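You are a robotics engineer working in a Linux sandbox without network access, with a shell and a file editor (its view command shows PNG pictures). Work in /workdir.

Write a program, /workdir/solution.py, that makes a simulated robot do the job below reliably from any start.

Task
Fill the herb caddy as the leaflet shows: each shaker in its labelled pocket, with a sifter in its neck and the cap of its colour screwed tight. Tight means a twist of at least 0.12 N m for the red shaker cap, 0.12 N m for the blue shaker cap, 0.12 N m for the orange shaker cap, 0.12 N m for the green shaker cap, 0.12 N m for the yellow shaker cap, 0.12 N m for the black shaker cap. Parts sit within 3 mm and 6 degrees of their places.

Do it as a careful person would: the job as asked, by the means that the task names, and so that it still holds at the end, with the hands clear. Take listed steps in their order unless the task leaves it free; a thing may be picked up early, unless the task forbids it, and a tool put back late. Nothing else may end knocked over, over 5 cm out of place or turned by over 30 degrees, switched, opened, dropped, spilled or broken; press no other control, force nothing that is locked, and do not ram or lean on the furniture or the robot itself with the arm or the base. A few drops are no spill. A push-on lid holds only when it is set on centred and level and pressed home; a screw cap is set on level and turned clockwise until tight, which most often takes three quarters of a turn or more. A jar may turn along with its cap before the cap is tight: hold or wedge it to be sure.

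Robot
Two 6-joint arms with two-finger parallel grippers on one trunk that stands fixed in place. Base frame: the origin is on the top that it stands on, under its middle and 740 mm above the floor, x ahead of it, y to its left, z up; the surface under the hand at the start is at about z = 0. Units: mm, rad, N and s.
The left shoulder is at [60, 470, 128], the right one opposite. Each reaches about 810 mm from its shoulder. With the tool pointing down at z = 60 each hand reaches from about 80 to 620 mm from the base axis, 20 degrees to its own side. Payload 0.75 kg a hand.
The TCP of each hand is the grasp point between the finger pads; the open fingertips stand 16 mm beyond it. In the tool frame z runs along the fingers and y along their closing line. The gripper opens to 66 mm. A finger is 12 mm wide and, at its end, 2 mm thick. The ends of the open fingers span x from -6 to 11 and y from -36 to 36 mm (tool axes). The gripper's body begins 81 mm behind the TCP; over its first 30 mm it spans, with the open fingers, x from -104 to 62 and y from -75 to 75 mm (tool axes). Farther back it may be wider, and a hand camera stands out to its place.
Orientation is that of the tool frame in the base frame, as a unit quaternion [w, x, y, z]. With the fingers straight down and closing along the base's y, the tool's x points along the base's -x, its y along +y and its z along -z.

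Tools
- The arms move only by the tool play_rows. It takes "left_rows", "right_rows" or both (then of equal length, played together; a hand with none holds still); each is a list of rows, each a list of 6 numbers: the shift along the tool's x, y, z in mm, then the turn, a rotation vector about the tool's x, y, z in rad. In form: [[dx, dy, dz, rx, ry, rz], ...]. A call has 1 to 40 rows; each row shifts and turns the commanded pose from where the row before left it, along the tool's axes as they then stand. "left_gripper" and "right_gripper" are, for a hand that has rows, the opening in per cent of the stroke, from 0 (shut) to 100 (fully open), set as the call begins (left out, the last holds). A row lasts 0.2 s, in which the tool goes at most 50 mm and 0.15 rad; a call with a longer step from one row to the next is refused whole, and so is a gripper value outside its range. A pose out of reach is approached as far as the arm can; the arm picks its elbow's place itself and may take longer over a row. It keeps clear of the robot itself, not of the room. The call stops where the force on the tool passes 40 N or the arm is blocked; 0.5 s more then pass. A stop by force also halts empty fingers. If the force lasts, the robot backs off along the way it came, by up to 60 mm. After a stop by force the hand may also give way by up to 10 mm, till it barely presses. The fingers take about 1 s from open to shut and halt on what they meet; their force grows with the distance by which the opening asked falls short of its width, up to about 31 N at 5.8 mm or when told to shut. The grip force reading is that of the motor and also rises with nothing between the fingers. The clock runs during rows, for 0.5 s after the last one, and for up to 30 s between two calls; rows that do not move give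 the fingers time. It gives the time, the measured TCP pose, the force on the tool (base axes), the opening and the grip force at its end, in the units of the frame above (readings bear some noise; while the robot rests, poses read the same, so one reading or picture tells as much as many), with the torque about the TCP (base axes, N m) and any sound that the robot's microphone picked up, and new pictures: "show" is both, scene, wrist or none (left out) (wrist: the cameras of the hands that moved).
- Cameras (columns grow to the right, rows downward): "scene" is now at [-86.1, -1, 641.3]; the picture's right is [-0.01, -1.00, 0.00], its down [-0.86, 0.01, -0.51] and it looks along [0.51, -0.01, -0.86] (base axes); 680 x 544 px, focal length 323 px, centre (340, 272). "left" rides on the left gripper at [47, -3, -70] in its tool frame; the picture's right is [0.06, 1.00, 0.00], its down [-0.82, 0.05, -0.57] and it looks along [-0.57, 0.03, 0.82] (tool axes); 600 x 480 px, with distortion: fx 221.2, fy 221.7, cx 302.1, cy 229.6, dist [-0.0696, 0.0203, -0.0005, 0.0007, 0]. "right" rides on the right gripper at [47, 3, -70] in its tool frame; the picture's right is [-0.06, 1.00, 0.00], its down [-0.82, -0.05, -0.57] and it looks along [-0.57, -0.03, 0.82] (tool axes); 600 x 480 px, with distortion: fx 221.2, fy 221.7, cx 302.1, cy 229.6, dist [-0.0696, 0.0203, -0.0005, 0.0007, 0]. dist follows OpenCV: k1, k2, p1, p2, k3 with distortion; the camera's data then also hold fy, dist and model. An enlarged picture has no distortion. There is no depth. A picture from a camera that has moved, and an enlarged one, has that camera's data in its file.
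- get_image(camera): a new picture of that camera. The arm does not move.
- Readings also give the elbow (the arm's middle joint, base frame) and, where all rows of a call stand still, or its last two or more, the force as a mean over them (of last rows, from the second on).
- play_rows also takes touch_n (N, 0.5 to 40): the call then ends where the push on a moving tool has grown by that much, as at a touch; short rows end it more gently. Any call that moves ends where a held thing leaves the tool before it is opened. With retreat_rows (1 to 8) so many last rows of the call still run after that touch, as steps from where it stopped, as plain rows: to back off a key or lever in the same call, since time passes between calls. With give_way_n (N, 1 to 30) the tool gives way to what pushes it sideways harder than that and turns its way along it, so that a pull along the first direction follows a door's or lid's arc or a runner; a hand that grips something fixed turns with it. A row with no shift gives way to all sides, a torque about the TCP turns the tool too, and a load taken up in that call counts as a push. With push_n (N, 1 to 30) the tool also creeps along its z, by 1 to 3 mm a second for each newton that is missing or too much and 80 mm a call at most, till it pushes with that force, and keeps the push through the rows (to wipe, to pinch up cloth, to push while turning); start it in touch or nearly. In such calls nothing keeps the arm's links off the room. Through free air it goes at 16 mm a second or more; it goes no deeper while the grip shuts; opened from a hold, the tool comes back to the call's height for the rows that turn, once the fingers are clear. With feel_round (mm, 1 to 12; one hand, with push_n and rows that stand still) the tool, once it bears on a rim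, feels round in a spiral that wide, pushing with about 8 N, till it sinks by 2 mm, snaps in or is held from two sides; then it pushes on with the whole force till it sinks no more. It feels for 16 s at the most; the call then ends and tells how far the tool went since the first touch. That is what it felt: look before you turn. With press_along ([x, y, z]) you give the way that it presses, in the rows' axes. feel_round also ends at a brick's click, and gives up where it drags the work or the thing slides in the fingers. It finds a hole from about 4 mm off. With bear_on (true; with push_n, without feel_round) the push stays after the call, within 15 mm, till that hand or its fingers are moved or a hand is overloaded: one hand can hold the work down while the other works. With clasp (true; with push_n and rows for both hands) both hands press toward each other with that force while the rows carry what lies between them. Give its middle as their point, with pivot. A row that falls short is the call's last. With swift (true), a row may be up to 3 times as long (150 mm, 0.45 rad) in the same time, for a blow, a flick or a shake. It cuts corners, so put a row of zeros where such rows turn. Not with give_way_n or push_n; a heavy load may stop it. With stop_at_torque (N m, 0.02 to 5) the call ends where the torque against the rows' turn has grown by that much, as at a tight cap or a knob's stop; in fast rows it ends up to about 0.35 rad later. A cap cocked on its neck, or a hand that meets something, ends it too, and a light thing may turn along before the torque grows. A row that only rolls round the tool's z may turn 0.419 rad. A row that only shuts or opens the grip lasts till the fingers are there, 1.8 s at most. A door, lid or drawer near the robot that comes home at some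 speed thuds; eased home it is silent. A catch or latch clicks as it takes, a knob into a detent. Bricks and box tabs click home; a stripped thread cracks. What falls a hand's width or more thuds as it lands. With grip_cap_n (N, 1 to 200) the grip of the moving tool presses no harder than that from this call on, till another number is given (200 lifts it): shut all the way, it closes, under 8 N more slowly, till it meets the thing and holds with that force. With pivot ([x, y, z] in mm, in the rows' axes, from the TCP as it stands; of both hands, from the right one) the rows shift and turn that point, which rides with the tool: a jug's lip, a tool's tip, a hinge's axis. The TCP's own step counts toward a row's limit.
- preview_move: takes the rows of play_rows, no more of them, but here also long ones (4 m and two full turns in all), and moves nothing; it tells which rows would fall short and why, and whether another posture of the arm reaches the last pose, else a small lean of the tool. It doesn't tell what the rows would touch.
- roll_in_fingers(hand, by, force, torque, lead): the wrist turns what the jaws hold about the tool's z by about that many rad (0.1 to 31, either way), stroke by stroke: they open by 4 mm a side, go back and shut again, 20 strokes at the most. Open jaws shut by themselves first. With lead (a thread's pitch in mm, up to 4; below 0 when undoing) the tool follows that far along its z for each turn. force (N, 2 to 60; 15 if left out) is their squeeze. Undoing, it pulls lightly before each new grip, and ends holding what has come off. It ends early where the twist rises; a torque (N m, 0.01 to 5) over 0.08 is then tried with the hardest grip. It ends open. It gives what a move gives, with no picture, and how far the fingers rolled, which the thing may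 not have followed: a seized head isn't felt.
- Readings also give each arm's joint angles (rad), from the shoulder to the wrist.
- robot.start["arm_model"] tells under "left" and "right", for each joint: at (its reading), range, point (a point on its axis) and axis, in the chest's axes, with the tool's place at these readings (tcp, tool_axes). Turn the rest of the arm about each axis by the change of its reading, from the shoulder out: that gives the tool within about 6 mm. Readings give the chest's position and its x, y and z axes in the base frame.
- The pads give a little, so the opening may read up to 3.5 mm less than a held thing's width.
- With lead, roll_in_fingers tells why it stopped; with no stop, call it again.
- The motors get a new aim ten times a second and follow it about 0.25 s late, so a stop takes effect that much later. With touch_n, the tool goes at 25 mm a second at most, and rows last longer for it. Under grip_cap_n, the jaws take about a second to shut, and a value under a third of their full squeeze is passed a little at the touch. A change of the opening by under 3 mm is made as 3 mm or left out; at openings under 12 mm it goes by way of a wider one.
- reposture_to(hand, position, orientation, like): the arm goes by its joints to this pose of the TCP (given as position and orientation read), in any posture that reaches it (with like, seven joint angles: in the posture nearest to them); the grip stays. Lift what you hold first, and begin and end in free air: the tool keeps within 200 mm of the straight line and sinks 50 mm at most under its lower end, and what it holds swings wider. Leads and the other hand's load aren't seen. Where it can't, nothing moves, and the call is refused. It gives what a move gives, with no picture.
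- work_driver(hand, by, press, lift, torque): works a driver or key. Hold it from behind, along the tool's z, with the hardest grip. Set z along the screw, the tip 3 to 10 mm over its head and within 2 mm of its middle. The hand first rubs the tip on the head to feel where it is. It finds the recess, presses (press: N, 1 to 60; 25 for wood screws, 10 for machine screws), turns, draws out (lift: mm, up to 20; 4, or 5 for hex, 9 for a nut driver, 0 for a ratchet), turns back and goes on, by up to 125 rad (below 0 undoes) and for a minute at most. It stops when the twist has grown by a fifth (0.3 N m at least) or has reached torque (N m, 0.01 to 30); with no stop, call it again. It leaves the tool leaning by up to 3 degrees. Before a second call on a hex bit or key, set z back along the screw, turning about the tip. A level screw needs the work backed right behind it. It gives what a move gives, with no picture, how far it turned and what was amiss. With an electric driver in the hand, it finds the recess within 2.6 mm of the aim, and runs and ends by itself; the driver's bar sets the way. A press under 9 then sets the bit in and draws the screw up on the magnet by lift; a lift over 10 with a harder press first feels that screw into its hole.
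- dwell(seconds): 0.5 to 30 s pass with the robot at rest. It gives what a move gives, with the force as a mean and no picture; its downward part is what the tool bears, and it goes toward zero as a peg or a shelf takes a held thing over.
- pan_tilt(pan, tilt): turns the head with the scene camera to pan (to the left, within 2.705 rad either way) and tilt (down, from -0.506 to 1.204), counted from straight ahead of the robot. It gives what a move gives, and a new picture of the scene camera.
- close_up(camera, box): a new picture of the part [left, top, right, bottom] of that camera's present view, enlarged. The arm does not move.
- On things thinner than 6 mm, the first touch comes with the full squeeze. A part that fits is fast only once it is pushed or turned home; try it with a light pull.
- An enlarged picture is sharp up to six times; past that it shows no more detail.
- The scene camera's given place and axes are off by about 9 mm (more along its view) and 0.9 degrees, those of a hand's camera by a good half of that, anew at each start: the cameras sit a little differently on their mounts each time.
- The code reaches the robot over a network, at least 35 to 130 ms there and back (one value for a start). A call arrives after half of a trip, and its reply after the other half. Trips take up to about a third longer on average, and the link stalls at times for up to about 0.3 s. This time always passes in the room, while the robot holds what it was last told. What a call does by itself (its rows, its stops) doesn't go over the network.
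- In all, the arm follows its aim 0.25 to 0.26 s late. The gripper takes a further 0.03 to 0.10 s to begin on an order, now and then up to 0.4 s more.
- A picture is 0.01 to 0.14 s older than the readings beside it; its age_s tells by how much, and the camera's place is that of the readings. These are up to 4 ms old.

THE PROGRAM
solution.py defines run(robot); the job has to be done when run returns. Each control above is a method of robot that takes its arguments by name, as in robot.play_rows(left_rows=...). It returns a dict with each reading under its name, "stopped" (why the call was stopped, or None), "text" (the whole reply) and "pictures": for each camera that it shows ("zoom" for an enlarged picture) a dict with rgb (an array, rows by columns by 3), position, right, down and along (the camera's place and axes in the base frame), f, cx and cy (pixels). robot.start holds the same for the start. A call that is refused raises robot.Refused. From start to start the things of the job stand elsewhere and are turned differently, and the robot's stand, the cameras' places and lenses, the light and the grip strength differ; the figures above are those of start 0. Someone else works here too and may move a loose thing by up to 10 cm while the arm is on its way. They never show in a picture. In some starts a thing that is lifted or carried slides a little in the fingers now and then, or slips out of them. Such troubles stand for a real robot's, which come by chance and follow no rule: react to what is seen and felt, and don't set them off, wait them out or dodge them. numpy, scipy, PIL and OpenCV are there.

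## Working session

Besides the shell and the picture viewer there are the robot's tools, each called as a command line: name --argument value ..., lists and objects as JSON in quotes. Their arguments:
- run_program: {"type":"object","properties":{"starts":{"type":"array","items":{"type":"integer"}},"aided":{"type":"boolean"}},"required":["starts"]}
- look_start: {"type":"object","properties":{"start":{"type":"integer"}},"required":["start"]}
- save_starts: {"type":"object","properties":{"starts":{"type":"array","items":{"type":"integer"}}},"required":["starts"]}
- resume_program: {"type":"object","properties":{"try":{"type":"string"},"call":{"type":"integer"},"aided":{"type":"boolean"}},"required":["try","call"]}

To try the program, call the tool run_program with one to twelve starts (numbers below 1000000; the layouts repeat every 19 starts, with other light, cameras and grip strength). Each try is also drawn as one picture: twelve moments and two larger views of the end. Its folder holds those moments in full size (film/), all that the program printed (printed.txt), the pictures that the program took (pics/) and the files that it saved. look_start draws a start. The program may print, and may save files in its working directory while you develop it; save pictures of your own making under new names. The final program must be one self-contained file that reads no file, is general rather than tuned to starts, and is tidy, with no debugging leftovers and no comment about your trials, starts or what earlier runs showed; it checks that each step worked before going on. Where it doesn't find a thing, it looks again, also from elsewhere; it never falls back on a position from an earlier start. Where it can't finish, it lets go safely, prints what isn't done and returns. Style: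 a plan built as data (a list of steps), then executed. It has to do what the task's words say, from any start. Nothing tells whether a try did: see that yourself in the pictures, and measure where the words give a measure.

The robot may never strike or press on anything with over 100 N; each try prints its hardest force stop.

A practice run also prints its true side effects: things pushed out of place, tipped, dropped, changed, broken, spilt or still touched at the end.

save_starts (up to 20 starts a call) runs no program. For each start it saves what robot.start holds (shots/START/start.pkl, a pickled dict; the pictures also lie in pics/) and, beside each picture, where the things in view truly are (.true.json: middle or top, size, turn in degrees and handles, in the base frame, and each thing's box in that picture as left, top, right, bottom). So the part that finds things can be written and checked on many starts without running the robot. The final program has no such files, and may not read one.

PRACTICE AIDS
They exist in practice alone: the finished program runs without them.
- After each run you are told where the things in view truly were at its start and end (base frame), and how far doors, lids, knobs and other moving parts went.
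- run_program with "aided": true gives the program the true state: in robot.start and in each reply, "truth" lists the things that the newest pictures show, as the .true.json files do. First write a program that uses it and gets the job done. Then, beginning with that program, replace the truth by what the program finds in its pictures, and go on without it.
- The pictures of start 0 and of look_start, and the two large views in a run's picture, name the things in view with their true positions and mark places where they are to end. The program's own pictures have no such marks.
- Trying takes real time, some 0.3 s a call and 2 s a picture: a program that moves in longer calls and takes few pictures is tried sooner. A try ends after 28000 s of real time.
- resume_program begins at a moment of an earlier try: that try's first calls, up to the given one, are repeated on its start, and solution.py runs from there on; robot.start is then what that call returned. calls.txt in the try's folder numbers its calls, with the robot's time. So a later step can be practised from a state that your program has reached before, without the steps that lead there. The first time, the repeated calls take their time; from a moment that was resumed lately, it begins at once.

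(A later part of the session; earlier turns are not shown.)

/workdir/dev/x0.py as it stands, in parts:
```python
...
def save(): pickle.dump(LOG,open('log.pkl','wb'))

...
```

```bash
cd /workdir && cat src/p4_bench.py
```

```text
# ------------------------------------------------------------------ what stands where

Thing = namedtuple("Thing", "kind colour pose")
Post = namedtuple("Post", "place radius top")

ZONES = [((60, -250), (560, 250)), ((60, 90), (560, 530)), ((60, -530), (560, -90))]
PARKING, SAFE_HEIGHT, TRAY_RIM = np.array([300.0, 400.0, 220.0]), 132.0, 16.0
# The room that is kept beside a carried thing, and under it, since it may slide in the fingers.
SIDE_ROOM, ROOM_BELOW = 12.0, 18.0
MAST, MAST_RADIUS = (0, 0), 35.0
# The views that calibrate an arm: distance, roll, lean outward and sideways.
CALIBRATION_VIEWS = [(190, 0, (0, 0)), (230, -0.9, (0, 0.25)), (200, -1.8, (0, 0)), (240, -2.6, (0.2, -0.2)),
                     (180, -0.3, (-0.2, -0.25)), (240, 0.8, (0.35, 0)), (190, 1.6, (0, 0.15)), (230, 2.6, (0, 0))]
# Where the left hand looks for what the head does not find; the right one does so on its own side.
LOOKOUTS = [(200, 90), (400, 90), (450, 280), (250, 280), (400, 460), (20, 190)]
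SEARCH_ROLLS = (0.0, 2.0, -2.0)
# How far a pose may be from what is expected: a shift and a turn.
UNCALIBRATED = (30, 30, 15, 0.1, 0.1, 0.2)
FROM_AFAR = (8, 8, 2.5, 0.006, 0.006, 0.2)
STANDING = (8, 8, 2.5, 0.004, 0.004, 0.2)
LYING = (8, 8, 3.0, 0.05, 0.05, 0.2)
NEAR_BY = (3, 3, 0.7, 0.002, 0.002, 0.02)
IN_POCKET = (0.8, 0.8, 0.4, 0.004, 0.004, 0.04)
FALLEN = (8, 8, 8, 0.25, 0.25, 0.25)
FALLEN_AFAR = (4, 4, 4, 0.1, 0.1, 0.1)


def bodies_of(things):
    return [carried(thing.pose, body_of(thing.kind)) for thing in things]


def place_of(thing):
    return middle_of(thing.kind, thing.pose)


def doubt_of(thing):
    """How far a loose thing may be from where it was last seen."""
    if slant_of(thing.pose) > LEANING:
        return FALLEN
    return STANDING if slant_of(thing.pose) < 0.04 else LYING


def pitch_of(seat):
    """How far a held thing's top is turned from the wrist towards the hand's camera."""
    return float(np.arctan2(seat[0, 2], -seat[2, 2]))


def askew(held):
    return abs(pitch_of(held.pose)) > 0.15


def fingers_on(arm, kind):
    """Whether the shut fingers stand as far apart as such a thing is wide."""
    return abs(arm.opening + 1.5 - KINDS[kind].width) < 4


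def on_table(T):
    return standing(at_height(T[:3, 3], 0), yaw_of(T))


def sits(thing, place):
    """Whether a thing, as it is seen, stands level at this place and not above it."""
    return (apart(thing.pose[:3, 3], place[:3, 3]) < (6 if thing.kind == "cap" else 4.5)
            and thing.pose[2, 3] < place[2, 3] + 3.5 and slant_of(thing.pose) < 0.14)


class Bench:
    """The arms, and what is known of the things on the table."""

    def __init__(self, robot):
        self.robot = robot
        self.arms = [Arm(robot, side) for side in ("right", "left")]
        self.levelling = None
        self.overview = None
        self.caddy = None
        self.caddy_home = None
        self.loose = []
        self.seated = {}
        self.hints = []
        self.mistaken = []
        self.bumps = []
        self.balked = []
        self.calibration_views = deque(CALIBRATION_VIEWS)
        self.search_rolls = deque(SEARCH_ROLLS)

    def nearer_arm(self, place):
        return min(self.arms, key=lambda arm: arm.chain.radius(place))

    # -- looking from the head

    def park(self, arm):
        place = PARKING * arm.mirror
        if np.linalg.norm(arm.tool[:3, 3] - place) > 25:
            arm.travel(pointing_down(place, bearing(place - arm.chain.shoulder)), 180)

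    def use(self, arm):
        """Gets the other arm out of this one's way."""
        for other in self.arms:
            if other is not arm:
                self.park(other)
        return arm

    def scene(self, zone=None):
        """A picture of the scene camera, or a close-up of a zone of the table."""
        if zone is None:
            picture = self.robot.get_image(camera="scene")["pictures"]["scene"]
        else:
            box = self.overview.box_round(at_height(grid(*zip(*zone)), 20))
            picture = self.robot.close_up(camera="scene", box=box)["pictures"]["zoom"]
        gains = balance_of(picture["rgb"])
        levelling = np.eye(4) if self.levelling is None else self.levelling
        return View(picture, levelling @ camera_pose(picture), np.ones(3) if gains is None else gains)

    def survey(self):
        """Finds the caddy and all loose things anew, with both arms out of the way."""
        for arm in sorted(self.arms, key=lambda arm: abs(arm.tool[1, 3])):
            self.park(arm)
        self.overview = self.scene()
        views = [self.scene(ZONES[0])]
        if not self.seated:
            self.sight_caddy(views[0])
        views += [self.scene(zone) for zone in ZONES[1:]]
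        self.loose, self.hints = [], self.loose
        self.gather([(view, *zone, 2.0) for view, zone in zip(views, ZONES)], FROM_AFAR, FALLEN_AFAR)

    def missing(self):
        """The parts that are neither known on the table, nor in a hand, nor in their places."""
        held = [arm.held for arm in self.arms if arm.held]
        known = [thing[:2] for thing in self.loose + self.things_in_caddy() + held]
        parts = [(kind, colour) for kind in ("shaker", "cap") for colour in POCKETS if (kind, colour) not in known]
        return parts + [("sifter", None)] * (sum(kind == "sifter" for kind, _ in known) < len(POCKETS))

    def gather(self, sights, upright, fallen):
        """Notes the missing parts that plainly stand in some views, each given with two corners and a floor.

        What else is like a missing part, in the rest of the views, is kept as a hint.
        """
        def fits(finder, part, doubt, known):
            found = []
            for view, low, high, floor in sights:
                hidden = [body for body in bodies_of(known) if floor < 50 or body[:, 2].max() > floor + 15]
                found += finder(view.without(hidden), *part, low, high, doubt, floor)
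            return sorted(found, key=backing, reverse=True)

        standing_fits = {part: fits(find, part, upright, self.things_in_caddy()) for part in self.missing()}
        for part, found in standing_fits.items():
            for fit in found:
                if fit.seen > 0.7 and self.is_new(Thing(*part, fit.pose)):
                    self.note(Thing(*part, fit.pose))
        for part in self.missing():
            found = standing_fits[part] + fits(find_fallen, part, fallen, self.things_in_caddy() + self.loose)
            hints = []
            for fit in sorted(found, key=likelihood, reverse=True):
                if len(hints) < 3 and self.is_new(Thing(*part, fit.pose), self.mistaken + hints):
                    hints.append(Thing(*part, fit.pose))
            self.hints += sorted(hints, key=lambda hint: slant_of(hint.pose) > LEANING)

    def is_new(self, thing, tried=()):
        """Whether a thing is a missing part, at a place where one can lie and none is known or has been tried."""
        taken = self.loose + [other for other in self.things_in_caddy() if other.kind == thing.kind]
        taken += [other for other in tried if other[:2] == thing[:2]]
        return (thing[:2] in self.missing() and self.can_lie(thing)
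                and all(np.linalg.norm(place_of(thing) - place_of(other)) > 22 for other in taken))

    def can_lie(self, thing):
        """Whether a thing at this pose would rest on the table, the caddy or what is in it, clear of the robot."""
        place, bottom = place_of(thing), bottom_of(thing.kind, thing.pose)
        lowest = POCKET_FLOOR if self.caddy_gap(place) < 0 else 0
        highest = CADDY_TOP if self.caddy_gap(place) < 10 else TRAY_RIM
        if any(apart(place, place_of(other)) < 60 for other in self.things_in_caddy()):
            highest = POCKET_FLOOR + SCREWED_DOWN + CAP_TOP
        return (lowest - 6 < bottom < highest + 6
                and all(apart(place, post.place) > post.radius for post in self.own_posts()))

    def note(self, thing):
        """Keeps a found part: as seated if it has fallen into its place, or else as loose."""
        kind = thing.kind
        below = {"sifter": "shaker", "cap": "sifter"}.get(kind)
        for colour in POCKETS if kind == "sifter" else [thing.colour]:
            if (below is None or (below, colour) in self.seated) and sits(thing, self.seat_for(kind, colour)):
                self.seat(kind, colour, yaw_of(thing.pose))
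                return
        self.loose.append(thing)

    def seat(self, kind, colour, yaw):
        self.seated[kind, colour] = inverse(self.caddy) @ standing(self.seat_for(kind, colour)[:3, 3], yaw)

    def forget(self, thing):
        self.loose = [other for other in self.loose if other is not thing]

    def sight_caddy(self, view):
        """Finds the empty caddy; the first time, its level top sets the scene camera straight."""
        first = self.levelling is None
        fits = find(view, "caddy", None, *ZONES[0], (30, 30, 12, 0.02, 0.02, 0.2) if first else STANDING, 0.0)
        if not fits:
            raise Trouble("the caddy is not to be seen")
        seen = fits[0].pose
        if first:
            eye = view.camera[:3, 3]
            rotation = turn(yaw_of(seen) * UP) @ seen[:3, :3].T
            levelling = pose(rotation, eye - rotation @ eye)
            self.levelling = shifted(levelling, -(levelling @ seen)[2, 3] * UP)
            seen = self.levelling @ seen
            self.caddy_home = seen[:3, 3]
            for each in (view, self.overview):
                each.camera = self.levelling @ each.camera
        self.caddy = on_table(seen)

    # -- looking from the hand

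    def calibrate(self, side):
        """Learns the errors of an arm's readings from the caddy's labels, seen from several sides."""
        arm = self.use(next(arm for arm in self.arms if arm.side == side))
        chain, sightings, missed = arm.chain, [], 0
        for view in list(self.calibration_views):
            arm.travel(chain.looking_at(self.caddy[:3, 3] + CADDY_TOP * UP, *view), SAFE_HEIGHT)
            view, errors = arm.look(), chain.errors
            fit = find_near(view, "caddy", None, self.caddy, 50, UNCALIBRATED)
            sighting = fit and (arm.joints, inverse(view.camera) @ fit.pose, fit.firmness)
            if fit and chain.fit_errors([*sightings, sighting], self.caddy) < 6:
                sightings.append(sighting)
            else:
                chain.errors, missed = errors, missed + 1
            if missed > 2:
                chain.errors = np.zeros_like(errors)
                self.calibration_views.rotate(-2)
                raise Trouble(f"the {arm.side} hand does not see the caddy where it was")

    def towards(self, arm, view, place, things=None):
        """The view, masked where a held thing, or a thing nearer than this place, is in the way."""
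        eye = view.camera[:3, 3]
        if things is None:
            things = [thing for thing in self.loose + self.things_in_caddy()
                      if 25 < apart(place_of(thing), place) and apart(place_of(thing), eye) < apart(place, eye)]
        held = [arm.held._replace(pose=arm.tool @ arm.held.pose)] if arm.held else []
        return view.without(bodies_of(things + held))

    def examine(self, arm, thing):
        """A thing as the hand's camera finds it near its known place, however it lies, or None; and the view."""
        kind, colour, T = thing
        place = place_of(thing)
        view = self.towards(arm, arm.look(place + 55 * heading(np.arange(8) * np.pi / 4)), place)
        stood, floor = slant_of(T) < 0.04, bottom_of(kind, T) if self.caddy_gap(place) < 0 else 2.0
        fit = find_tipped(view, kind, colour, T if stood else standing(at_height(place, floor)), 20, STANDING)
        stands = fit and slant_of(fit.pose) < 0.04 and fit.seen >= CLEARLY_SEEN[kind]
        if kind == "cap" or not (stood and stands):
            guess = None if stood else T
            others = find_fallen(view, kind, colour, place[:2] - 30, place[:2] + 30, FALLEN, floor, guess)
            others = [other for other in others if self.can_lie(thing._replace(pose=other.pose))
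                      and (kind != "sifter" or other.seen >= 0.8) and (not stands or slant_of(other.pose) > 1)]
            if others and (fit is None or backing(others[0]) > 1.1 * backing(fit)):
                fit = others[0]
        if fit and kind == "cap" and tilt_of(fit.pose) < LEANING:
            fit = fit._replace(pose=right_way_up(view, fit.pose))
        return fit and thing._replace(pose=fit.pose), view

    def sight(self, arm, thing, within, doubt):
        """A thing as a close-up of the hand's camera shows it within some mm of its known pose, or None."""
        view = arm.look(carried(thing.pose, (1 + within / 20) * body_of(thing.kind) * [1, 1, 0.8]))
        fit = find_tipped(self.towards(arm, view, place_of(thing)), *thing, within, doubt)
        return fit and thing._replace(pose=fit.pose)

    def fit_caddy(self, arm, view, guess, doubt):
        """The caddy's pose as the hand sees it between the things in it, or None."""
        view = self.towards(arm, view, guess[:3, 3], self.loose + self.things_in_caddy(guess))
        fit = fit_outline(view, "caddy", None, guess, doubt, (6, 4, 3, 2, 1.2, 0.8))
        return fit.pose if fit.seen >= LEAST_SEEN["caddy"] and fit.count >= 30 else None

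    def check_caddy(self, arm):
        """Corrects the caddy's pose to what this hand sees; if it has gone, seeks it from higher up."""
        seen = self.fit_caddy(arm, arm.look(), on_table(self.caddy), NEAR_BY)
        if seen is None:
            self.seek_caddy(arm)
            raise Trouble("the caddy was not where it had been")
        self.caddy = seen

    def seek_caddy(self, arm):
        place = self.caddy[:3, 3]
        for roll in (0, 1.5, -1.5):
            arm.travel(arm.chain.looking_at(place, 310, roll), 180)
            view = arm.look()
            for rough in spot_caddy(view, None, place[:2] - 120, place[:2] + 120, 0.0):
                seen = self.fit_caddy(arm, view, rough, STANDING)
                if seen is not None:
                    self.caddy = seen
                    return

    def check_held(self, arm, doubted=False):
        """Measures how the held thing sits in the fingers; False if it is felt there but not made out."""
        kind, colour, seat = arm.held
        view = arm.look(carried(arm.tool @ seat, 1.25 * body_of(kind)))
        fit = find_held(view, kind, colour, arm.tool @ seat, arm.tool, 1.1 if doubted or askew(arm.held) else 1.4)
        if fit is not None:
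            arm.held = Thing(kind, colour, inverse(arm.tool) @ fit.pose)
        return fit is not None

    # -- room

    def things_in_caddy(self, caddy=None):
        caddy = self.caddy if caddy is None else caddy
        return [Thing(kind, colour, caddy @ seat) for (kind, colour), seat in self.seated.items()]

    def pocket(self, colour):
        return self.caddy @ standing((*POCKETS[colour], POCKET_FLOOR))

    def seat_for(self, kind, colour):
        if kind == "shaker":
            return self.pocket(colour)
        return standing(carried(self.caddy @ self.seated["shaker", colour], NECK * UP))

    def caddy_gap(self, points):
        """How far points are from the caddy, seen from above; below zero within it."""
        beyond = np.abs(carried(inverse(self.caddy), points)[..., :2]) - CADDY_HALF
        return np.linalg.norm(np.maximum(beyond, 0), axis=-1) + np.minimum(beyond.max(-1), 0)

    def own_posts(self):
        """Upright cylinders round the robot's mast and the feet of its arms."""
        feet = [Post(arm.chain.shoulder, *size) for arm in self.arms for size in ((80, 180), (112, 22))]
        return [Post(MAST, MAST_RADIUS, 700), Post(MAST, 50, 20), *feet]

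    def posts(self):
        """Upright cylinders round all that stands on the table."""
        posts = self.own_posts() + self.bumps
        things = self.loose + self.things_in_caddy()
        for thing, body in zip(things, bodies_of(things)):
            posts.append(Post(place_of(thing), apart(body, place_of(thing)).max(), body[:, 2].max()))
        return posts

    def clearance(self, points, but):
        """The least gap between these points and all things except the ones at one place."""
        gaps = [np.maximum(self.caddy_gap(points), points[:, 2] - CADDY_TOP)]
        gaps += [np.maximum(apart(points, post.place) - post.radius, points[:, 2] - post.top)
                 for post in self.posts() if but is None or apart(post.place, but) > 15]
        return float(np.min(gaps))

    def headroom(self, arm, places):
        """How high the TCP has to be at each place for the hand and its load to pass over all there."""
        rings = [(np.hypot(*arm.load[:, :2].T).max(), arm.load[:, 2].max())]
        rings += [(np.hypot(x, y), z) for x, y, z in hand(arm.opening) if y >= 0]
        anywhere = max([TRAY_RIM] + [KINDS[kind].top + 4 for kind, _ in self.missing()])
        tops = [(self.caddy_gap(places), CADDY_TOP), (np.zeros(len(places)), anywhere)]
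        tops += [(apart(places, post.place) - post.radius, post.top) for post in self.posts()]
        return ROOM_BELOW + np.max([np.where(gap < radius + SIDE_ROOM, top + depth, 0)
                                    for gap, top in tops for radius, depth in rings], 0)

    def bare(self, points):
        """Whether the last survey showed bare table at each of these points."""
        return self.overview.share("table", points) > 0.4

    def open_table(self, points):
        """How far each point is from the nearest spot that is not bare table, such as a tray's rim."""
        corner, cell = np.array([-120, -600]), 4
        spots = at_height(grid(np.arange(corner[0], 600, cell), np.arange(corner[1], 600, cell)), 0)
        bare = cv2.medianBlur((self.bare(spots) & self.bare(spots + TRAY_RIM * UP)).astype(np.uint8), 3)
        gaps = cell * cv2.distanceTransform(np.pad(bare, 1), cv2.DIST_L2, 5)[1:-1, 1:-1]
        i, j = np.moveaxis(np.clip(np.round((points[..., :2] - corner) / cell), 0, np.array(bare.shape) - 1), -1, 0)
        return gaps[i.astype(int), j.astype(int)]
```

```bash
cd /workdir && python3 - <<'E'
import os
calls=[l.split() for l in open('runs/084_start708/calls.txt')]
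pics=sorted(f for f in os.listdir('runs/084_start708/pics') if f.endswith('.png') or f.endswith('.jpg'))
print(pics[:8], len(pics))
k=3
for c in calls:
    t=float(c[1])
    p=''
    if c[3] in ('get_image','close_up'):
        p=pics[k] if k<len(pics) else '?'; k+=1
    if 690<t<900 and p: print(c, p)
E
ls runs/084_start708/film
```

```text
['000_left.png', '000_right.png', '000_scene.png', '006_scene.png', '007_zoom.png', '008_zoom.png', '009_zoom.png', '013_right.png'] 236
['506', '692.0', 's', 'close_up'] 488_zoom.png
['508', '693.6', 's', 'close_up'] 490_zoom.png
['515', '700.4', 's', 'close_up'] 495_zoom.png
['519', '709.7', 's', 'get_image'] 500_right.png
['520', '709.8', 's', 'close_up'] 501_zoom.png
['521', '710.0', 's', 'close_up'] 502_zoom.png
['526', '715.0', 's', 'close_up'] 508_zoom.png
['530', '718.5', 's', 'get_image'] 512_right.png
['531', '718.6', 's', 'close_up'] 513_zoom.png
['534', '725.4', 's', 'close_up'] 516_zoom.png
['536', '731.7', 's', 'close_up'] 519_zoom.png
['542', '737.9', 's', 'close_up'] 528_zoom.png
['547', '747.0', 's', 'close_up'] 534_right.png
['557', '764.9', 's', 'close_up'] 535_zoom.png
['560', '773.7', 's', 'close_up'] 536_zoom.png
['565', '778.7', 's', 'close_up'] 542_zoom.png
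['569', '787.7', 's', 'get_image'] 546_right.png
['570', '787.8', 's', 'close_up'] 547_zoom.png
['571', '788.0', 's', 'close_up'] 552_zoom.png
['583', '802.5', 's', 'close_up'] 554_zoom.png
['589', '819.2', 's', 'get_image'] 561_zoom.png
['590', '819.4', 's', 'close_up'] 566_left.png
['593', '824.8', 's', 'close_up'] 567_zoom.png
['625', '867.0', 's', 'get_image'] 568_zoom.png
['626', '867.2', 's', 'close_up'] 573_zoom.png
['629', '872.0', 's', 'get_image'] 577_left.png
['638', '882.5', 's', 'get_image'] 578_zoom.png
['639', '882.7', 's', 'close_up'] 581_zoom.png
['640', '882.8', 's', 'close_up'] 583_zoom.png
['641', '883.0', 's', 'close_up'] 589_zoom.png
['644', '889.2', 's', 'get_image'] 595_zoom.png
['645', '889.4', 's', 'close_up'] 605_zoom.png
['650', '898.4', 's', 'close_up'] 608_zoom.png
00_0s.png
01_65s.png
02_102s.png
03_168s.png
04_263s.png
05_364s.png
06_541s.png
07_704s.png
08_872s.png
09_1050s.png
10_1240s.png
11_1527s.png
```

```bash
cd /workdir && cat src/p3_arm.py
```

```text
# ------------------------------------------------------------------ the arms

JOINTS = [0, 1, 3, 4, 5, 6]
DEAD_BAND = np.array([2.5, 12.5, 6.0, 3.0, 3.0, 2.5]) / 1000
USUAL_LAG = np.array([0.0, 2.0, -7.0, 0.0, 0.0, 0.0]) / 1000
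LAG_PER_MM = np.array([0.0, -0.046, 0.0, 0.0, 0.0, 0.0]) / 1000
SCATTER = np.array([1.5, 3.0, 4.0, 2.0, 3.0, 2.5]) / 1000
STRAIGHT_ELBOW, WRIST_TO_TCP, FULL_REACH, FULL_ROLL = 0.3, 200.0, 590.0, 2.8
STROKE, TIP = 66.0, 16.0
# The noise of a read place over that of a read joint, in mm per rad.
FINENESS = 250.0
# Under this opening the fingers hold a shaker by its neck, and it hangs so much lower than it was taken.
NECK_OPENING, NECK_DROP = 37.8, 19.5
# An upward force that is more than the joints' friction.
BEARING = 15.0
STILL = [0.0] * 6
SIGHT = np.array([-0.25, 0.0, 0.97])
# What an arm's readings may be off by: joint offsets, sag of shoulder and elbow with reach,
# a shift of the arm's foot, and a nudge of the camera on its mount.
ERROR_SIZES = np.array([0.03] * 6 + [0.015] * 2 + [12, 12, 6] + [4] * 3 + [0.008] * 3)


def fingers(opening):
    """Convex pieces that cover both fingers as the hand's camera sees them, in the tool's frame."""
    pieces = ([(8.5, 0, 16), (8.5, 2.5, 16), (-2, 0, 16), (9, 23, -18), (-42, 14, -52)],
              [(9, 23, -18), (9, 110, -22), (-42, 14, -52), (-29, 13, -67), (9, 110, -67)])
    return [(np.array(piece) + [0, opening / 2, 0]) * [1, side, 1] for piece in pieces for side in (-1, 1)]


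def hand(opening):
    """Points on the outside of the fingers and of the gripper's body, in the tool's frame."""
    profile = ((-3, 9, 2.5, 16), (-7, 9, 7, 8), (-12, 9, 12, 0), (-25, 9, 23, -18), (-30, 9, 45, -24))
    half = [(x, opening / 2 + y, z) for back, front, y, z in profile for x in (back, front)]
    half += [(62, 15, -60), (25, 75, -81), (-25, 75, -81), (-70, 30, -81), (-104, 25, -81), (-104, 0, -81)]
    half += [(x, 25, z) for x in (-60, 60) for z in (-125, -170)]
    return np.vstack([np.array(half) * [1, side, 1] for side in (-1, 1)])


def read_pose(reply, side):
    w, x, y, z = reply[side + "_orientation"]
    return pose(Rotation.from_quat([x, y, z, w]).as_matrix(), reply[side + "_position"])


class Chain:
    """An arm's kinematics, both as the motors read them and as they truly are."""

    def __init__(self, start, side):
        model = {key: np.array(value) for key, value in start["arm_model"][side].items()}
        chest = pose(np.array(start["chest axes"], float).T, start["chest position"])
        self.zero, self.limits = model["at"][JOINTS], model["range"][JOINTS]
        self.limits[2, 0] = STRAIGHT_ELBOW
        self.points = carried(chest, model["point"][JOINTS])
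        self.axes = model["axis"][JOINTS] @ chest[:3, :3].T
        self.axes /= np.linalg.norm(self.axes, axis=1, keepdims=True)
        self.home = chest @ pose(turn(turn_of(model["tool_axes"].T)), model["tcp"])
        self.shoulder = self.points[1]
        self.clockwise = np.sign(self.axes[5] @ self.home[:3, 2])
        self.mount = inverse(read_pose(start, side)) @ camera_pose(start["pictures"][side])
        self.errors = np.zeros(len(ERROR_SIZES))

    def forward(self, joints):
        """The tool's pose as it would be read, and its Jacobian."""
        T, points, axes = np.eye(4), [], []
        for rotation, point, axis in zip(turn(self.axes * (joints - self.zero)[:, None]), self.points, self.axes):
            points.append(carried(T, point))
            axes.append(T[:3, :3] @ axis)
            T = T @ pose(rotation, point - rotation @ point)
        T = T @ self.home
        return T, np.hstack([np.cross(axes, T[:3, 3] - points), axes]).T

    def backward(self, target, joints):
        """The joints, nearest to the given ones, at which this pose would be read."""
        for _ in range(40):
            T, jacobian = self.forward(joints)
            step = np.linalg.lstsq(jacobian, way_between(T, target), rcond=None)[0]
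            joints = np.clip(joints + step * min(1, 0.3 / (np.abs(step).max() + 1e-12)), *self.limits.T)
            if np.abs(step).max() < 1e-5:
                break
        return joints

    def offsets(self, place):
        reach = apart(place, self.shoulder) / 450 - 1
        return self.errors[:6] + reach * np.r_[0, self.errors[6:8], 0, 0, 0]

    def true_pose(self, joints):
        place = self.forward(joints + self.errors[:6])[0][:3, 3] + self.errors[8:11]
        return shifted(self.forward(joints + self.offsets(place))[0], self.errors[8:11])

    def joints_for(self, target, near):
        offsets = self.offsets(target[:3, 3])
        return self.backward(shifted(target, -self.errors[8:11]), near + offsets) - offsets

    def camera(self):
        """The hand camera's pose in the tool's frame."""
        return self.mount @ nudge(self.errors[11:])

    def fit_errors(self, sightings, caddy):
        """Fits the errors to sightings of the caddy: (joints, its pose for the camera, firmness).

        Returns the worst miss that is left, in standard deviations.
        """
        slack = np.diag([0.25] * 3 + [0.0012] * 3) ** 2
        weights = [np.linalg.cholesky(np.linalg.inv(np.linalg.inv(firmness) + slack)).T for *_, firmness in sightings]

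        def misses(scaled):
            self.errors = scaled * ERROR_SIZES
            view = self.camera()
            return np.concatenate([scaled] + [weight @ nudge_of(inverse(caddy) @ self.true_pose(joints) @ view @ seen)
                                              for weight, (joints, seen, _) in zip(weights, sightings)])

        best = least_squares(misses, self.errors / ERROR_SIZES, ftol=1e-4)
        return float(np.abs(misses(best.x)).max())

    def looking_at(self, point, distance, roll, lean=(0, 0)):
        """A tool pose within reach from which the camera sees this point clear of the fingers."""
        azimuth = bearing(np.asarray(point) - self.shoulder)
        for outward in np.arange(lean[0], 0.9, 0.01):
            rotation = turn(azimuth * UP) @ turn([lean[1], -outward, 0]) @ turn(roll * UP) @ DOWN
            target = pose(rotation, point - rotation @ (self.mount[:3, 3] + distance * SIGHT))
            if self.stretch(target) <= FULL_REACH - 15:
                return target
        raise Trouble("that place cannot be looked at")

    def radius(self, places):
        return apart(places, self.shoulder + self.errors[8:11])

    def stretch(self, target):
        """How far the wrist is from the shoulder when the tool has this pose."""
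        wrist = target[:3, 3] - WRIST_TO_TCP * target[:3, 2]
        return float(np.linalg.norm(wrist - self.shoulder - self.errors[8:11]))

    def within_reach(self, target, point=(0, 0, 0)):
        """The pose itself, or leant outward about a point of the tool as little as it takes to reach it."""
        axis = np.cross(heading(bearing(target[:3, 3] - self.shoulder)), UP)
        for lean in np.arange(0, 0.7, 0.005):
            leant = about(carried(target, point), turn(lean * axis)) @ target
            if self.stretch(leant) <= FULL_REACH:
                return leant
        raise Trouble("that place is out of reach")

    def polar(self, T):
        """A pose as azimuth, radius, height, two tilts and roll: good numbers to interpolate."""
        azimuth = bearing(T[:3, 3] - self.shoulder)
        local = turn(-azimuth * UP) @ T[:3, :3]
        axis = np.cross(-UP, local[:, 2])
        tilt = axis * tilt_of(T) / max(np.linalg.norm(axis), 1e-9)
        return np.array([azimuth, apart(T[:3, 3], self.shoulder), T[2, 3], *tilt[:2], yaw_of(turn(-tilt) @ local)])

    def from_polar(self, numbers):
        azimuth, radius, z, *tilt, roll = numbers
        return pose(turn(azimuth * UP) @ turn([*tilt, 0]) @ turn(roll * UP) @ DOWN,
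                    at_height(self.shoulder + radius * heading(azimuth), z))

    def roll_for(self, place, yaw):
        return wrapped(yaw - bearing(np.asarray(place) - self.shoulder))


class Arm:
    """Moves one hand to true poses, making up for the dead band of each joint."""

    def __init__(self, robot, side):
        self.robot, self.side = robot, side
        self.mirror = np.array([1, 1 if side == "left" else -1, 1])
        self.chain = Chain(robot.start, side)
        self.take(robot.start)
        self.aim = self.joints.copy()
        self.lag = USUAL_LAG.copy()
        self.lost = True
        self.held = None
        self.last_place = None
        self.gains = np.ones(3)
        self.lens = View(robot.start["pictures"][side], np.eye(4), self.gains)

    def take(self, reply):
        """Keeps a reply's readings; the TCP's place, which is read more finely, refines the joints."""
        joints = np.array(reply[self.side + "_joint angles"])[JOINTS]
        T, jacobian = self.chain.forward(joints)
        slope, miss = jacobian[:3], reply[self.side + "_position"] - T[:3, 3]
        self.joints = joints + slope.T @ np.linalg.solve(slope @ slope.T + FINENESS ** 2 * np.eye(3), miss)
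        self.opening = reply[self.side + "_opening"]
        self.twist = -float(self.tool[:3, 2] @ reply[self.side + "_moment"])
        self.reply = reply
        return reply

    @property
    def tool(self):
        return self.chain.true_pose(self.joints)

    @property
    def wrist(self):
        """How far the wrist is rolled clockwise."""
        return self.chain.clockwise * self.joints[5]

    @property
    def bears(self):
        """Whether the hand is felt to press down on something."""
        return bool(self.reply["stopped"]) or self.reply[self.side + "_wrist_force"][2] > BEARING

    @property
    def load(self):
        """Points that span the held thing, in the tool's frame."""
        return carried(self.held.pose, body_of(self.held.kind))

    def look(self, points=None):
        """A picture of the hand's camera with the fingers masked; given points, a close-up of them."""
        if points is None:
            picture = self.robot.get_image(camera=self.side)["pictures"][self.side]
            gains = balance_of(picture["rgb"])
            self.gains = self.gains if gains is None else gains
        else:
            self.lens.camera = self.tool @ self.chain.camera()
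            picture = self.robot.close_up(camera=self.side, box=self.lens.box_round(points))["pictures"]["zoom"]
        view = View(picture, self.tool @ self.chain.camera(), self.gains)
        return view.without(carried(self.tool, piece) for piece in fingers(self.opening))

    def rows(self, rows, opening=None, **options):
        """Plays rows with this hand."""
        options[self.side + "_rows"] = [[float(value) for value in row] for row in rows]
        if opening is not None:
            options[self.side + "_gripper"] = float(np.clip(100 * opening / STROKE, 0, 100))
        return self.mind_load(self.robot.play_rows(**options))

    def mind_load(self, reply):
        """Takes a reply, and feels whether the held thing has slid down or is lost."""
        before = self.opening
        self.take(reply)
        if self.held and self.opening < KINDS[self.held.kind].width - 12:
            self.held = None
            self.last_place = self.tool[:3, 3]
            self.let_feel(reply)
            raise Trouble("the part has slipped from the fingers")
        if self.held and self.held.kind == "shaker" and self.opening < NECK_OPENING <= before:
            self.held = self.held._replace(pose=self.held.pose @ pose(None, -NECK_DROP * UP))
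            self.let_feel(reply)
            raise Trouble("the shaker has slid down in the fingers")
        return reply

    def grip(self, opening):
        self.rows([STILL], opening)

    def relax(self):
        """Stops pressing on whatever the tool touches."""
        if self.lost:
            self.regain_aim()
        else:
            self.command([self.aim_for(self.joints)])

    def aim_for(self, joints):
        """The commanded joints under which the arm rests at these."""
        return joints + self.lag + LAG_PER_MM * self.chain.radius(self.chain.forward(joints)[0][:3, 3])

    def roll(self, angle, step, pitch=0.0, **options):
        """Rolls the tool clockwise, by at most `step` a row, following a thread of this pitch."""
        count, ahead = max(int(np.ceil(abs(angle) / step)), 1), pitch * angle / (2 * np.pi)
        aim = self.aim + np.r_[np.zeros(5), self.chain.clockwise * angle]
        self.aim = self.chain.backward(self.chain.forward(aim)[0] @ pose(None, ahead * UP), aim)
        if self.rows([[0, 0, ahead / count, 0, 0, angle / count]] * count + [STILL], **options)["stopped"]:
            self.let_feel(self.reply)

    def let_feel(self, reply):
        """Takes the reply of a call in which the robot chose its own aim."""
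        self.take(reply)
        self.aim, self.lost = self.aim_for(self.joints), True
        return reply

    def regain_aim(self):
        """Sets the commanded pose anew, since it drifts over many rows and the robot changes it at a stop."""
        aim = self.aim_for(self.joints)
        T = self.chain.forward(aim)[0]
        x, y, z, w = Rotation.from_matrix(T[:3, :3]).as_quat()
        self.lost = False
        with suppress(self.robot.Refused):
            self.mind_load(self.robot.reposture_to(hand=self.side, position=T[:3, 3].tolist(),
                                                   orientation=[w, x, y, z], like=np.insert(aim, 2, 0).tolist()))
            self.aim = aim

    def command(self, aims, opening=None):
        """Leads the commanded joints through these aims; False if the robot stopped on the way."""
        rows = []
        for aim in aims:
            count = 1
            while True:
                poses = [self.chain.forward(joints)[0] for joints in np.linspace(self.aim, aim, count + 1)]
                steps = np.array([nudge_of(inverse(a) @ b) for a, b in zip(poses, poses[1:])])
                if (np.linalg.norm(steps.reshape(-1, 2, 3), axis=2) < [49, 0.148]).all():
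                    break
                count += 1
            rows.extend(steps)
            self.aim = aim
        rows.append(STILL)
        for first in range(0, len(rows), 40):
            if self.rows(rows[first:first + 40], opening)["stopped"]:
                break
        if self.reply["stopped"] or np.abs(self.aim - self.joints).max() > 0.25:
            self.let_feel(self.reply)
            return False
        return True

    def follow(self, path, opening=None, free=True):
        """Goes through joint values, each joint led by its lag and, while it moves, by its dead band."""
        if self.lost:
            self.regain_aim()
        aims, last, way = [], self.joints, np.zeros(6)
        for joints in path:
            moves = np.abs(joints - last) > 0.0008
            way = np.where(moves, np.sign(joints - last), way)
            last = np.where(moves, joints, last)
            aims.append(self.aim_for(last) + way * DEAD_BAND)
        done = self.command(aims, opening)
        if done and free:
            self.lag += np.clip(0.25 * (last - self.joints), -0.005, 0.005)
            self.lag = np.clip(self.lag, USUAL_LAG - 0.014, USUAL_LAG + 0.014)
        return done

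    def path_through(self, targets, speed):
        """Joint values, one a row, for an eased move round the shoulder through these poses."""
        chain = self.chain
        keys = np.array([chain.polar(T) for T in [self.tool, *targets]])
        change = np.abs(np.diff(keys, axis=0))
        length = np.maximum(np.linalg.norm(change[:, :3] * [keys[:, 1].max(), 1, 1], axis=1) / speed,
                            (change[:, 0] + np.linalg.norm(change[:, 3:], axis=1)) / 0.14)
        path, joints = [], self.joints
        for first, last, rows in zip(keys, keys[1:], length):
            count = int(np.ceil(1.3 * rows + 1e-6))
            shares = np.arange(1, count + 1) / count
            for share in shares - 0.045 * np.sin(2 * np.pi * shares):
                joints = chain.joints_for(chain.within_reach(chain.from_polar(first + share * (last - first))), joints)
                path.append(joints)
        return path

    def move(self, *targets, speed=45.0, opening=None, free=True):
        """Goes through these poses, at `speed` mm a row at most."""
        if not self.follow(self.path_through(targets, speed), opening, free) and free:
            raise Trouble(f"the {self.side} arm was stopped: {self.reply['stopped']}")

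    def travel(self, target, height, opening=None):
        """Goes to a pose by way of a safe height."""
        here = self.tool
        over = [raised(T, height) for T in (here, target) if T[2, 3] < height - 3]
        near = apart(here[:3, 3], target[:3, 3]) < 12 and abs(wrapped(yaw_of(here) - yaw_of(target))) < 0.3
        if not near:
            self.regain_aim()
        self.move(*([] if near else over), target, opening=opening)

    def hinged(self, joints, rise):
        """These joints, with the shoulder alone turned so that the tool rises by some mm."""
        return joints + np.eye(6)[1] * rise / self.chain.forward(joints)[1][2, 1]

    def over(self, target, rise):
        """The pose from which a dip of this depth leads to the target."""
        return self.chain.true_pose(self.hinged(self.chain.joints_for(target, self.joints), rise))

    def dip(self, depth):
        """Lowers the tool by the shoulder alone: with the other joints at rest it keeps its line best."""
        self.follow([self.hinged(self.joints, -depth * share) for share in (0.5, 1)], free=False)

    def drag(self, shift):
        """Slides what the hand grips over the table, in short steps since it may stick and then give way."""
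        goal = self.tool[:3, 3] + shift
        self.relax()
        for _ in range(40):
            left = at_height(goal - self.tool[:3, 3], 0)
            distance = np.linalg.norm(left)
            aim = shifted(self.chain.forward(self.aim)[0], 0.6 * left / max(distance / 8, 1))
            if distance < 2.5 or not self.command([self.chain.backward(aim, self.aim)]):
                return

    def settle(self, target, point=(0, 0, 0), level=0.8, upright=1.5, tries=8):
        """Small moves of few joints, till a point of the tool is at its place in the target pose or is held up."""
        weights = 1 / np.array([level, level, upright, 0.02, 0.02, 0.025])
        target = self.chain.within_reach(target, point)
        for done in range(tries):
            tool = self.tool
            miss = weights * way_between(tool @ pose(None, point), target @ pose(None, point))
            worst = max(np.hypot(*miss[:2]), np.hypot(*miss[3:5]), *np.abs(miss[[2, 5]]))
            if worst < 1 + 0.1 * done or self.bears and miss[2] < 0:
                return
            jacobian = self.chain.forward(self.joints)[1]
            jacobian[:3] += np.cross(jacobian[3:].T, tool[:3, :3] @ np.asarray(point, float)).T
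            self.follow([self.joints + surest_step(jacobian * weights[:, None], miss)])


def surest_step(jacobian, miss):
    """The joint step that mends a miss best, given that each joint that moves stops a little off."""
    best, least = None, np.inf
    for count in range(1, 64):
        used = np.array([count >> i & 1 for i in range(6)], bool)
        step = np.zeros(6)
        step[used] = np.linalg.lstsq(jacobian[:, used], miss, rcond=None)[0]
        cost = np.sum((jacobian @ step - miss) ** 2) + np.sum((jacobian * used * SCATTER) ** 2)
        if cost < least:
            best, least = step, cost
    return best
```

```bash
cd /workdir && sed -n 1,14p runs/084_start708/calls.txt; sed -n 545,660p runs/084_start708/calls.txt | awk '{printf "%s:%s:%s  ", $1,$2,$4} END{print ""}'; ls runs/084_start708/pics | grep png | awk -F_ '$1>560 && $1<720' | tr '\n' ' '
```

```text
1 0.8 s reposture_to
2 4.6 s play_rows
3 5.4 s reposture_to
4 8.2 s play_rows
5 8.3 s get_image
6 8.4 s close_up
7 8.9 s close_up
8 9.0 s close_up
9 37.1 s reposture_to
10 41.3 s play_rows
11 41.4 s get_image
12 42.4 s reposture_to
13 45.0 s play_rows
14 45.1 s get_image
545:744.8:play_rows  546:746.9:play_rows  547:747.0:close_up  548:748.8:play_rows  549:750.4:play_rows  550:751.4:play_rows  551:752.4:play_rows  552:754.4:play_rows  553:755.1:reposture_to  554:760.4:play_rows  555:761.2:reposture_to  556:764.8:play_rows  557:764.9:close_up  558:771.0:reposture_to  559:773.6:play_rows  560:773.7:close_up  561:775.2:play_rows  562:776.6:play_rows  563:777.8:play_rows  564:778.6:reposture_to  565:778.7:close_up  566:781.8:play_rows  567:785.0:play_rows  568:787.6:play_rows  569:787.7:get_image  570:787.8:close_up  571:788.0:close_up  572:791.4:play_rows  573:792.6:play_rows  574:793.6:play_rows  575:794.6:play_rows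  576:795.5:play_rows  577:796.5:play_rows  578:797.7:play_rows  579:798.9:play_rows  580:800.1:play_rows  581:801.3:play_rows  582:802.5:play_rows  583:802.5:close_up  584:811.2:play_rows  585:815.8:play_rows  586:816.7:play_rows  587:817.9:play_rows  588:819.1:play_rows  589:819.2:get_image  590:819.4:close_up  591:823.7:play_rows  592:824.7:play_rows  593:824.8:close_up  594:826.3:play_rows  595:827.2:play_rows  596:828.2:play_rows  597:829.2:play_rows  598:831.1:play_rows  599:841.1:play_rows  600:842.1:play_rows  601:843.1:play_rows  602:844.1:play_rows  603:845.0:play_rows  604:846.0:play_rows  605:847.0:play_rows  606:848.0:play_rows  607:849.0:play_rows  608:850.0:play_rows  609:851.0:play_rows  610:851.9:play_rows  611:852.9:play_rows  612:853.9:play_rows  613:854.9:play_rows  614:855.9:play_rows  615:856.8:play_rows  616:858.2:play_rows  617:859.2:play_rows  618:860.2:play_rows  619:861.2:play_rows  620:862.2:play_rows  621:863.7:play_rows  622:864.9:play_rows  623:865.7:reposture_to  624:866.9:play_rows  625:867.0:get_image  626:867.2:close_up  627:868.3:reposture_to  628:871.9:play_rows  629:872.0:get_image  630:873.2:play_rows  631:874.0:play_rows  632:875.0:play_rows  633:875.9:play_rows  634:876.9:play_rows  635:877.9:play_rows  636:878.7:reposture_to  637:882.5:play_rows  638:882.5:get_image  639:882.7:close_up  640:882.8:close_up  641:883.0:close_up  642:884.1:reposture_to  643:889.1:play_rows  644:889.2:get_image  645:889.4:close_up  646:890.5:reposture_to  647:895.9:play_rows  648:896.8:reposture_to  649:898.3:play_rows  650:898.4:close_up  651:903.2:reposture_to  652:905.6:play_rows  653:905.7:close_up  654:907.2:play_rows  655:908.7:play_rows  656:909.9:play_rows  657:910.8:reposture_to  658:910.9:close_up  659:913.4:play_rows  660:916.2:play_rows  
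561_zoom.png 566_left.png 567_zoom.png 568_zoom.png 573_zoom.png 577_left.png 578_zoom.png 581_zoom.png 583_zoom.png 589_zoom.png 595_zoom.png 605_zoom.png 608_zoom.png 613_zoom.png 618_right.png 619_zoom.png 620_zoom.png 632_zoom.png 638_right.png 639_zoom.png 642_zoom.png 675_right.png 676_zoom.png 680_right.png 689_scene.png 690_zoom.png 691_zoom.png 692_zoom.png 695_right.png 696_zoom.png 701_zoom.png 704_zoom.png 709_zoom.png 713_left.png 714_zoom.png 715_zoom.png 
```

```bash
cd /workdir && python3 - <<'E'
from PIL import Image, ImageDraw
names="618_right 619_zoom 620_zoom 632_zoom 638_right 639_zoom 642_zoom 675_right 676_zoom 680_right 690_zoom 695_right".split()
W,H=480,384
im=Image.new('RGB',(W*4,H*3))
for i,n in enumerate(names):
    p=Image.open(f'runs/084_start708/pics/{n}.png').convert('RGB')
    p.thumbnail((W,H))
    im.paste(p,((i%4)*W,(i//4)*H))
    ImageDraw.Draw(im).text(((i%4)*W+4,(i//4)*H+4),n,fill=(255,255,0))
im.save('/tmp/v708.png')
E
```

```text
(no output)
```

View /tmp/v708.png

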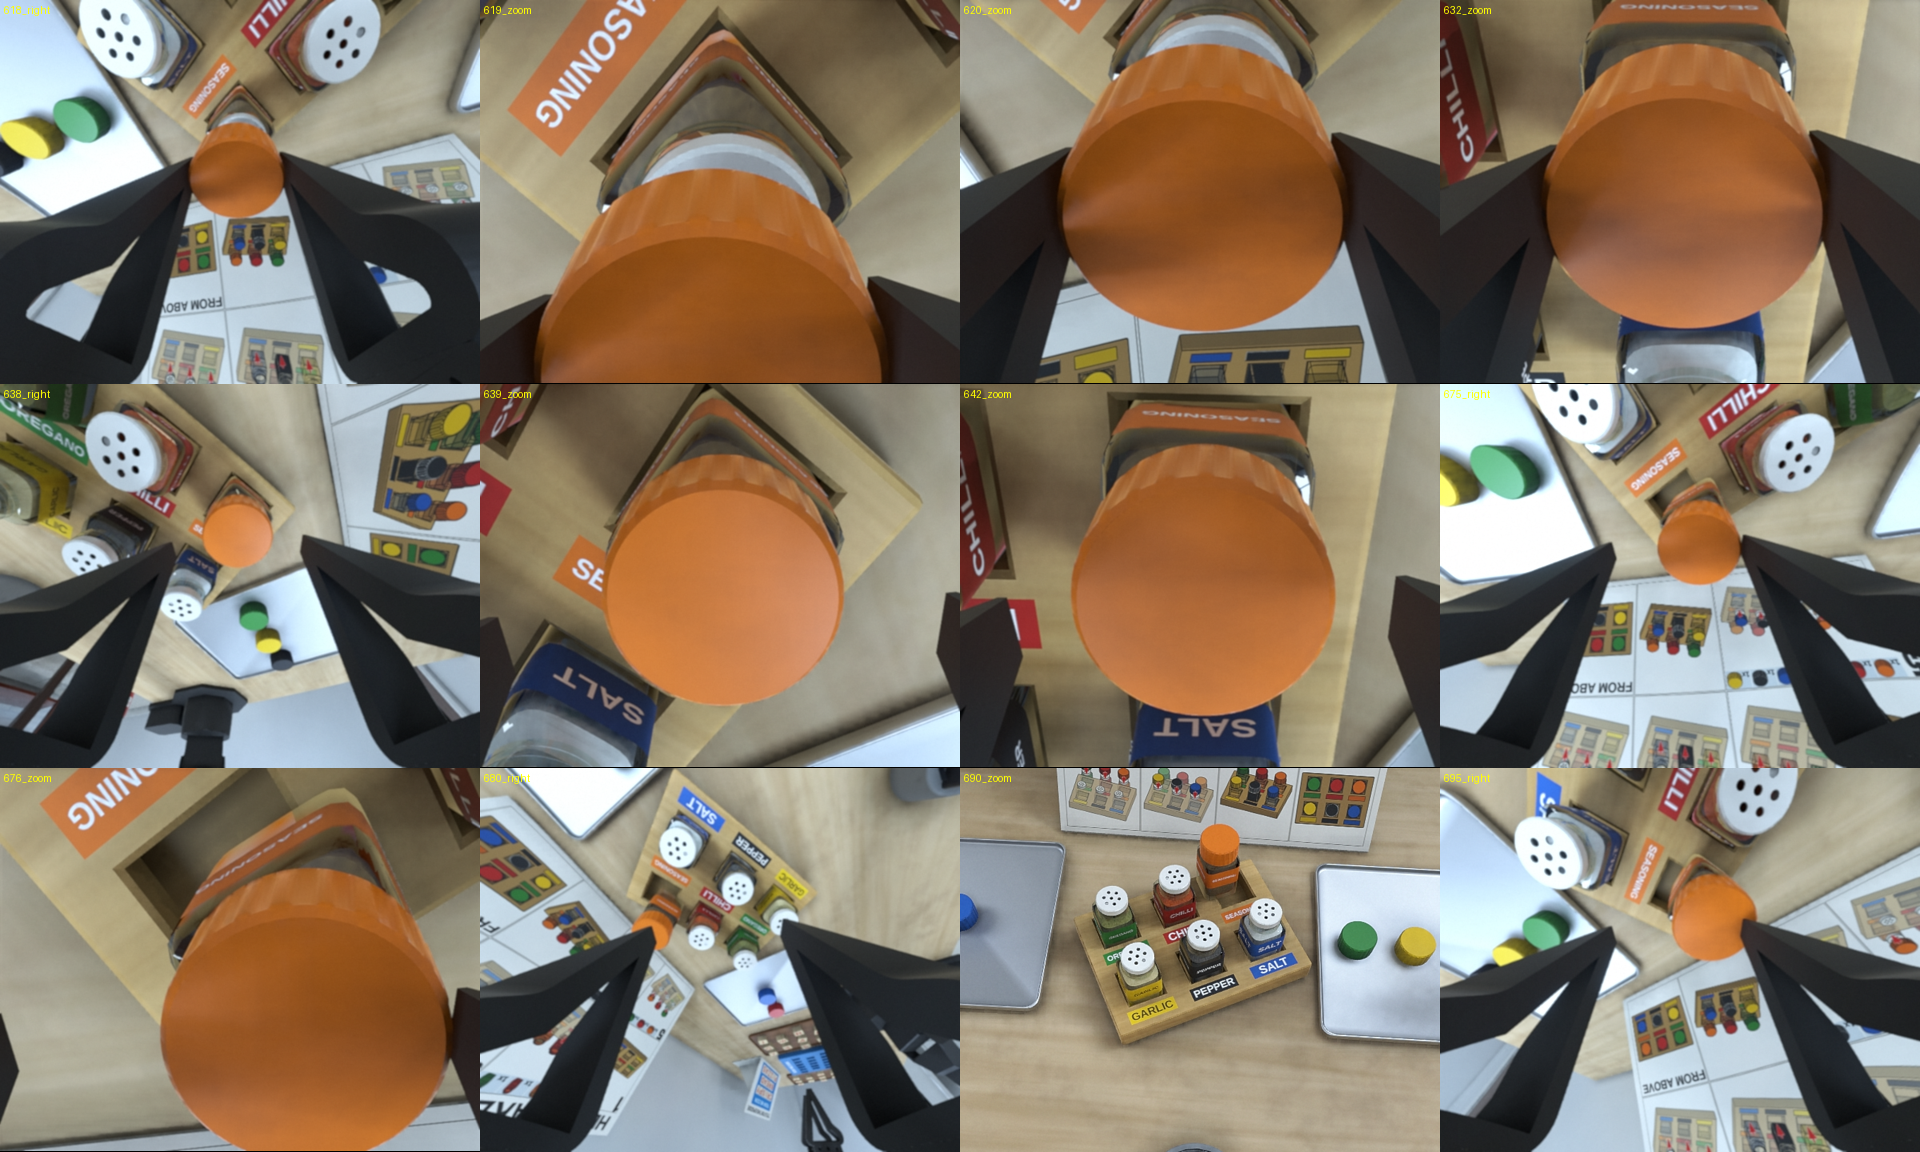

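```bash
cd /workdir && cat dev/build.sh dev/z12.py dev/z15.py; ls dev; sed -n 1,200p dev/common.py 2>/dev/null
```

```text
#!/bin/bash
cd /workdir
python3 - "$@" <<'P'
import sys,glob
parts=[open(f).read().strip('\n') for f in sorted(glob.glob('src/p*.py'))]
if len(sys.argv)>1: parts+=[open('dev/head.py').read()]+[open(f).read() for f in sys.argv[1:]]
open('solution.py','w').write('\n\n\n'.join(parts)+'\n')
P
python3 -m py_compile solution.py && wc -l solution.py
def run(robot):
    robot=begin(robot); job=Job(robot); go(job,0,4)
def run(robot):
    reply=robot.start; robot=begin(robot)
    n,state,last={1318:(603,'end',16),1226:(607,'end',16),647:(605,'08',9),172:(515,None,5)}[int(reply['time']+.05)]
    job,first=load_state(robot,'/workdir/runs/079_start%d/state_%s.pkl'%(n,state) if state else '/workdir/runs/077_start515/state_end.pkl')
    r=robot.dwell(seconds=0.5)
    for arm in job.arms: arm.let_feel({**r,'stopped':None})
    if state!='end': job.survey()
    go(job,first,last)
    job.clear_hands()
a1.py
a2.py
a3.py
a4.py
a5.py
a6.py
a7.py
a8.py
build.sh
cal.pkl
chk.py
cmpb.py
d1.py
d2.py
d3.py
d4.py
d5.py
d6.py
d7.py
e1.py
e10.py
e11.py
e12.py
e13.py
e14.py
e15.py
e16.py
e17.py
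e18.py
e19.py
e2.py
e20.py
e21.py
e3.py
e4.py
e5.py
e6.py
e7.py
e8.py
e9.py
f1.py
f2.py
fb.py
fb2.py
fc.py
fill.py
fr.py
fr2.py
full.py
fv.py
fx.py
g1.py
g2.py
g3.py
g4.py
g5.py
g6.py
h1.py
h2.py
h3.py
h4.py
h5.py
h6.py
h7.py
h8.py
h9.py
hd.py
head.py
ht.py
ht2.py
hv.py
j1.py
j2.py
j3.py
j4.py
j5.py
j6.py
jl.py
k1.py
m1.py
m2.py
m3.py
m4.py
m5.py
mont.py
offs.py
ol.py
pr.py
pv.py
rep.py
s1.py
s2.py
slides.py
solution_final3.py
solution_final4.py
sub.py
sum.sh
t1.py
t10.py
t11.py
t12.py
t13.py
t14.py
t15.py
t16.py
t2.py
t3.py
t4.py
t5.py
t6.py
t7.py
t8.py
t9.py
tw.py
tw2.py
ud.py
v0.py
va.py
vr.py
vr2.py
x0.py
x1.py
y1.py
y2.py
y3.py
z1.py
z10.py
z11.py
z12.py
z13.py
z14.py
z15.py
z3.py
z4.py
z5.py
z6.py
z7.py
z8.py
z9.py
```

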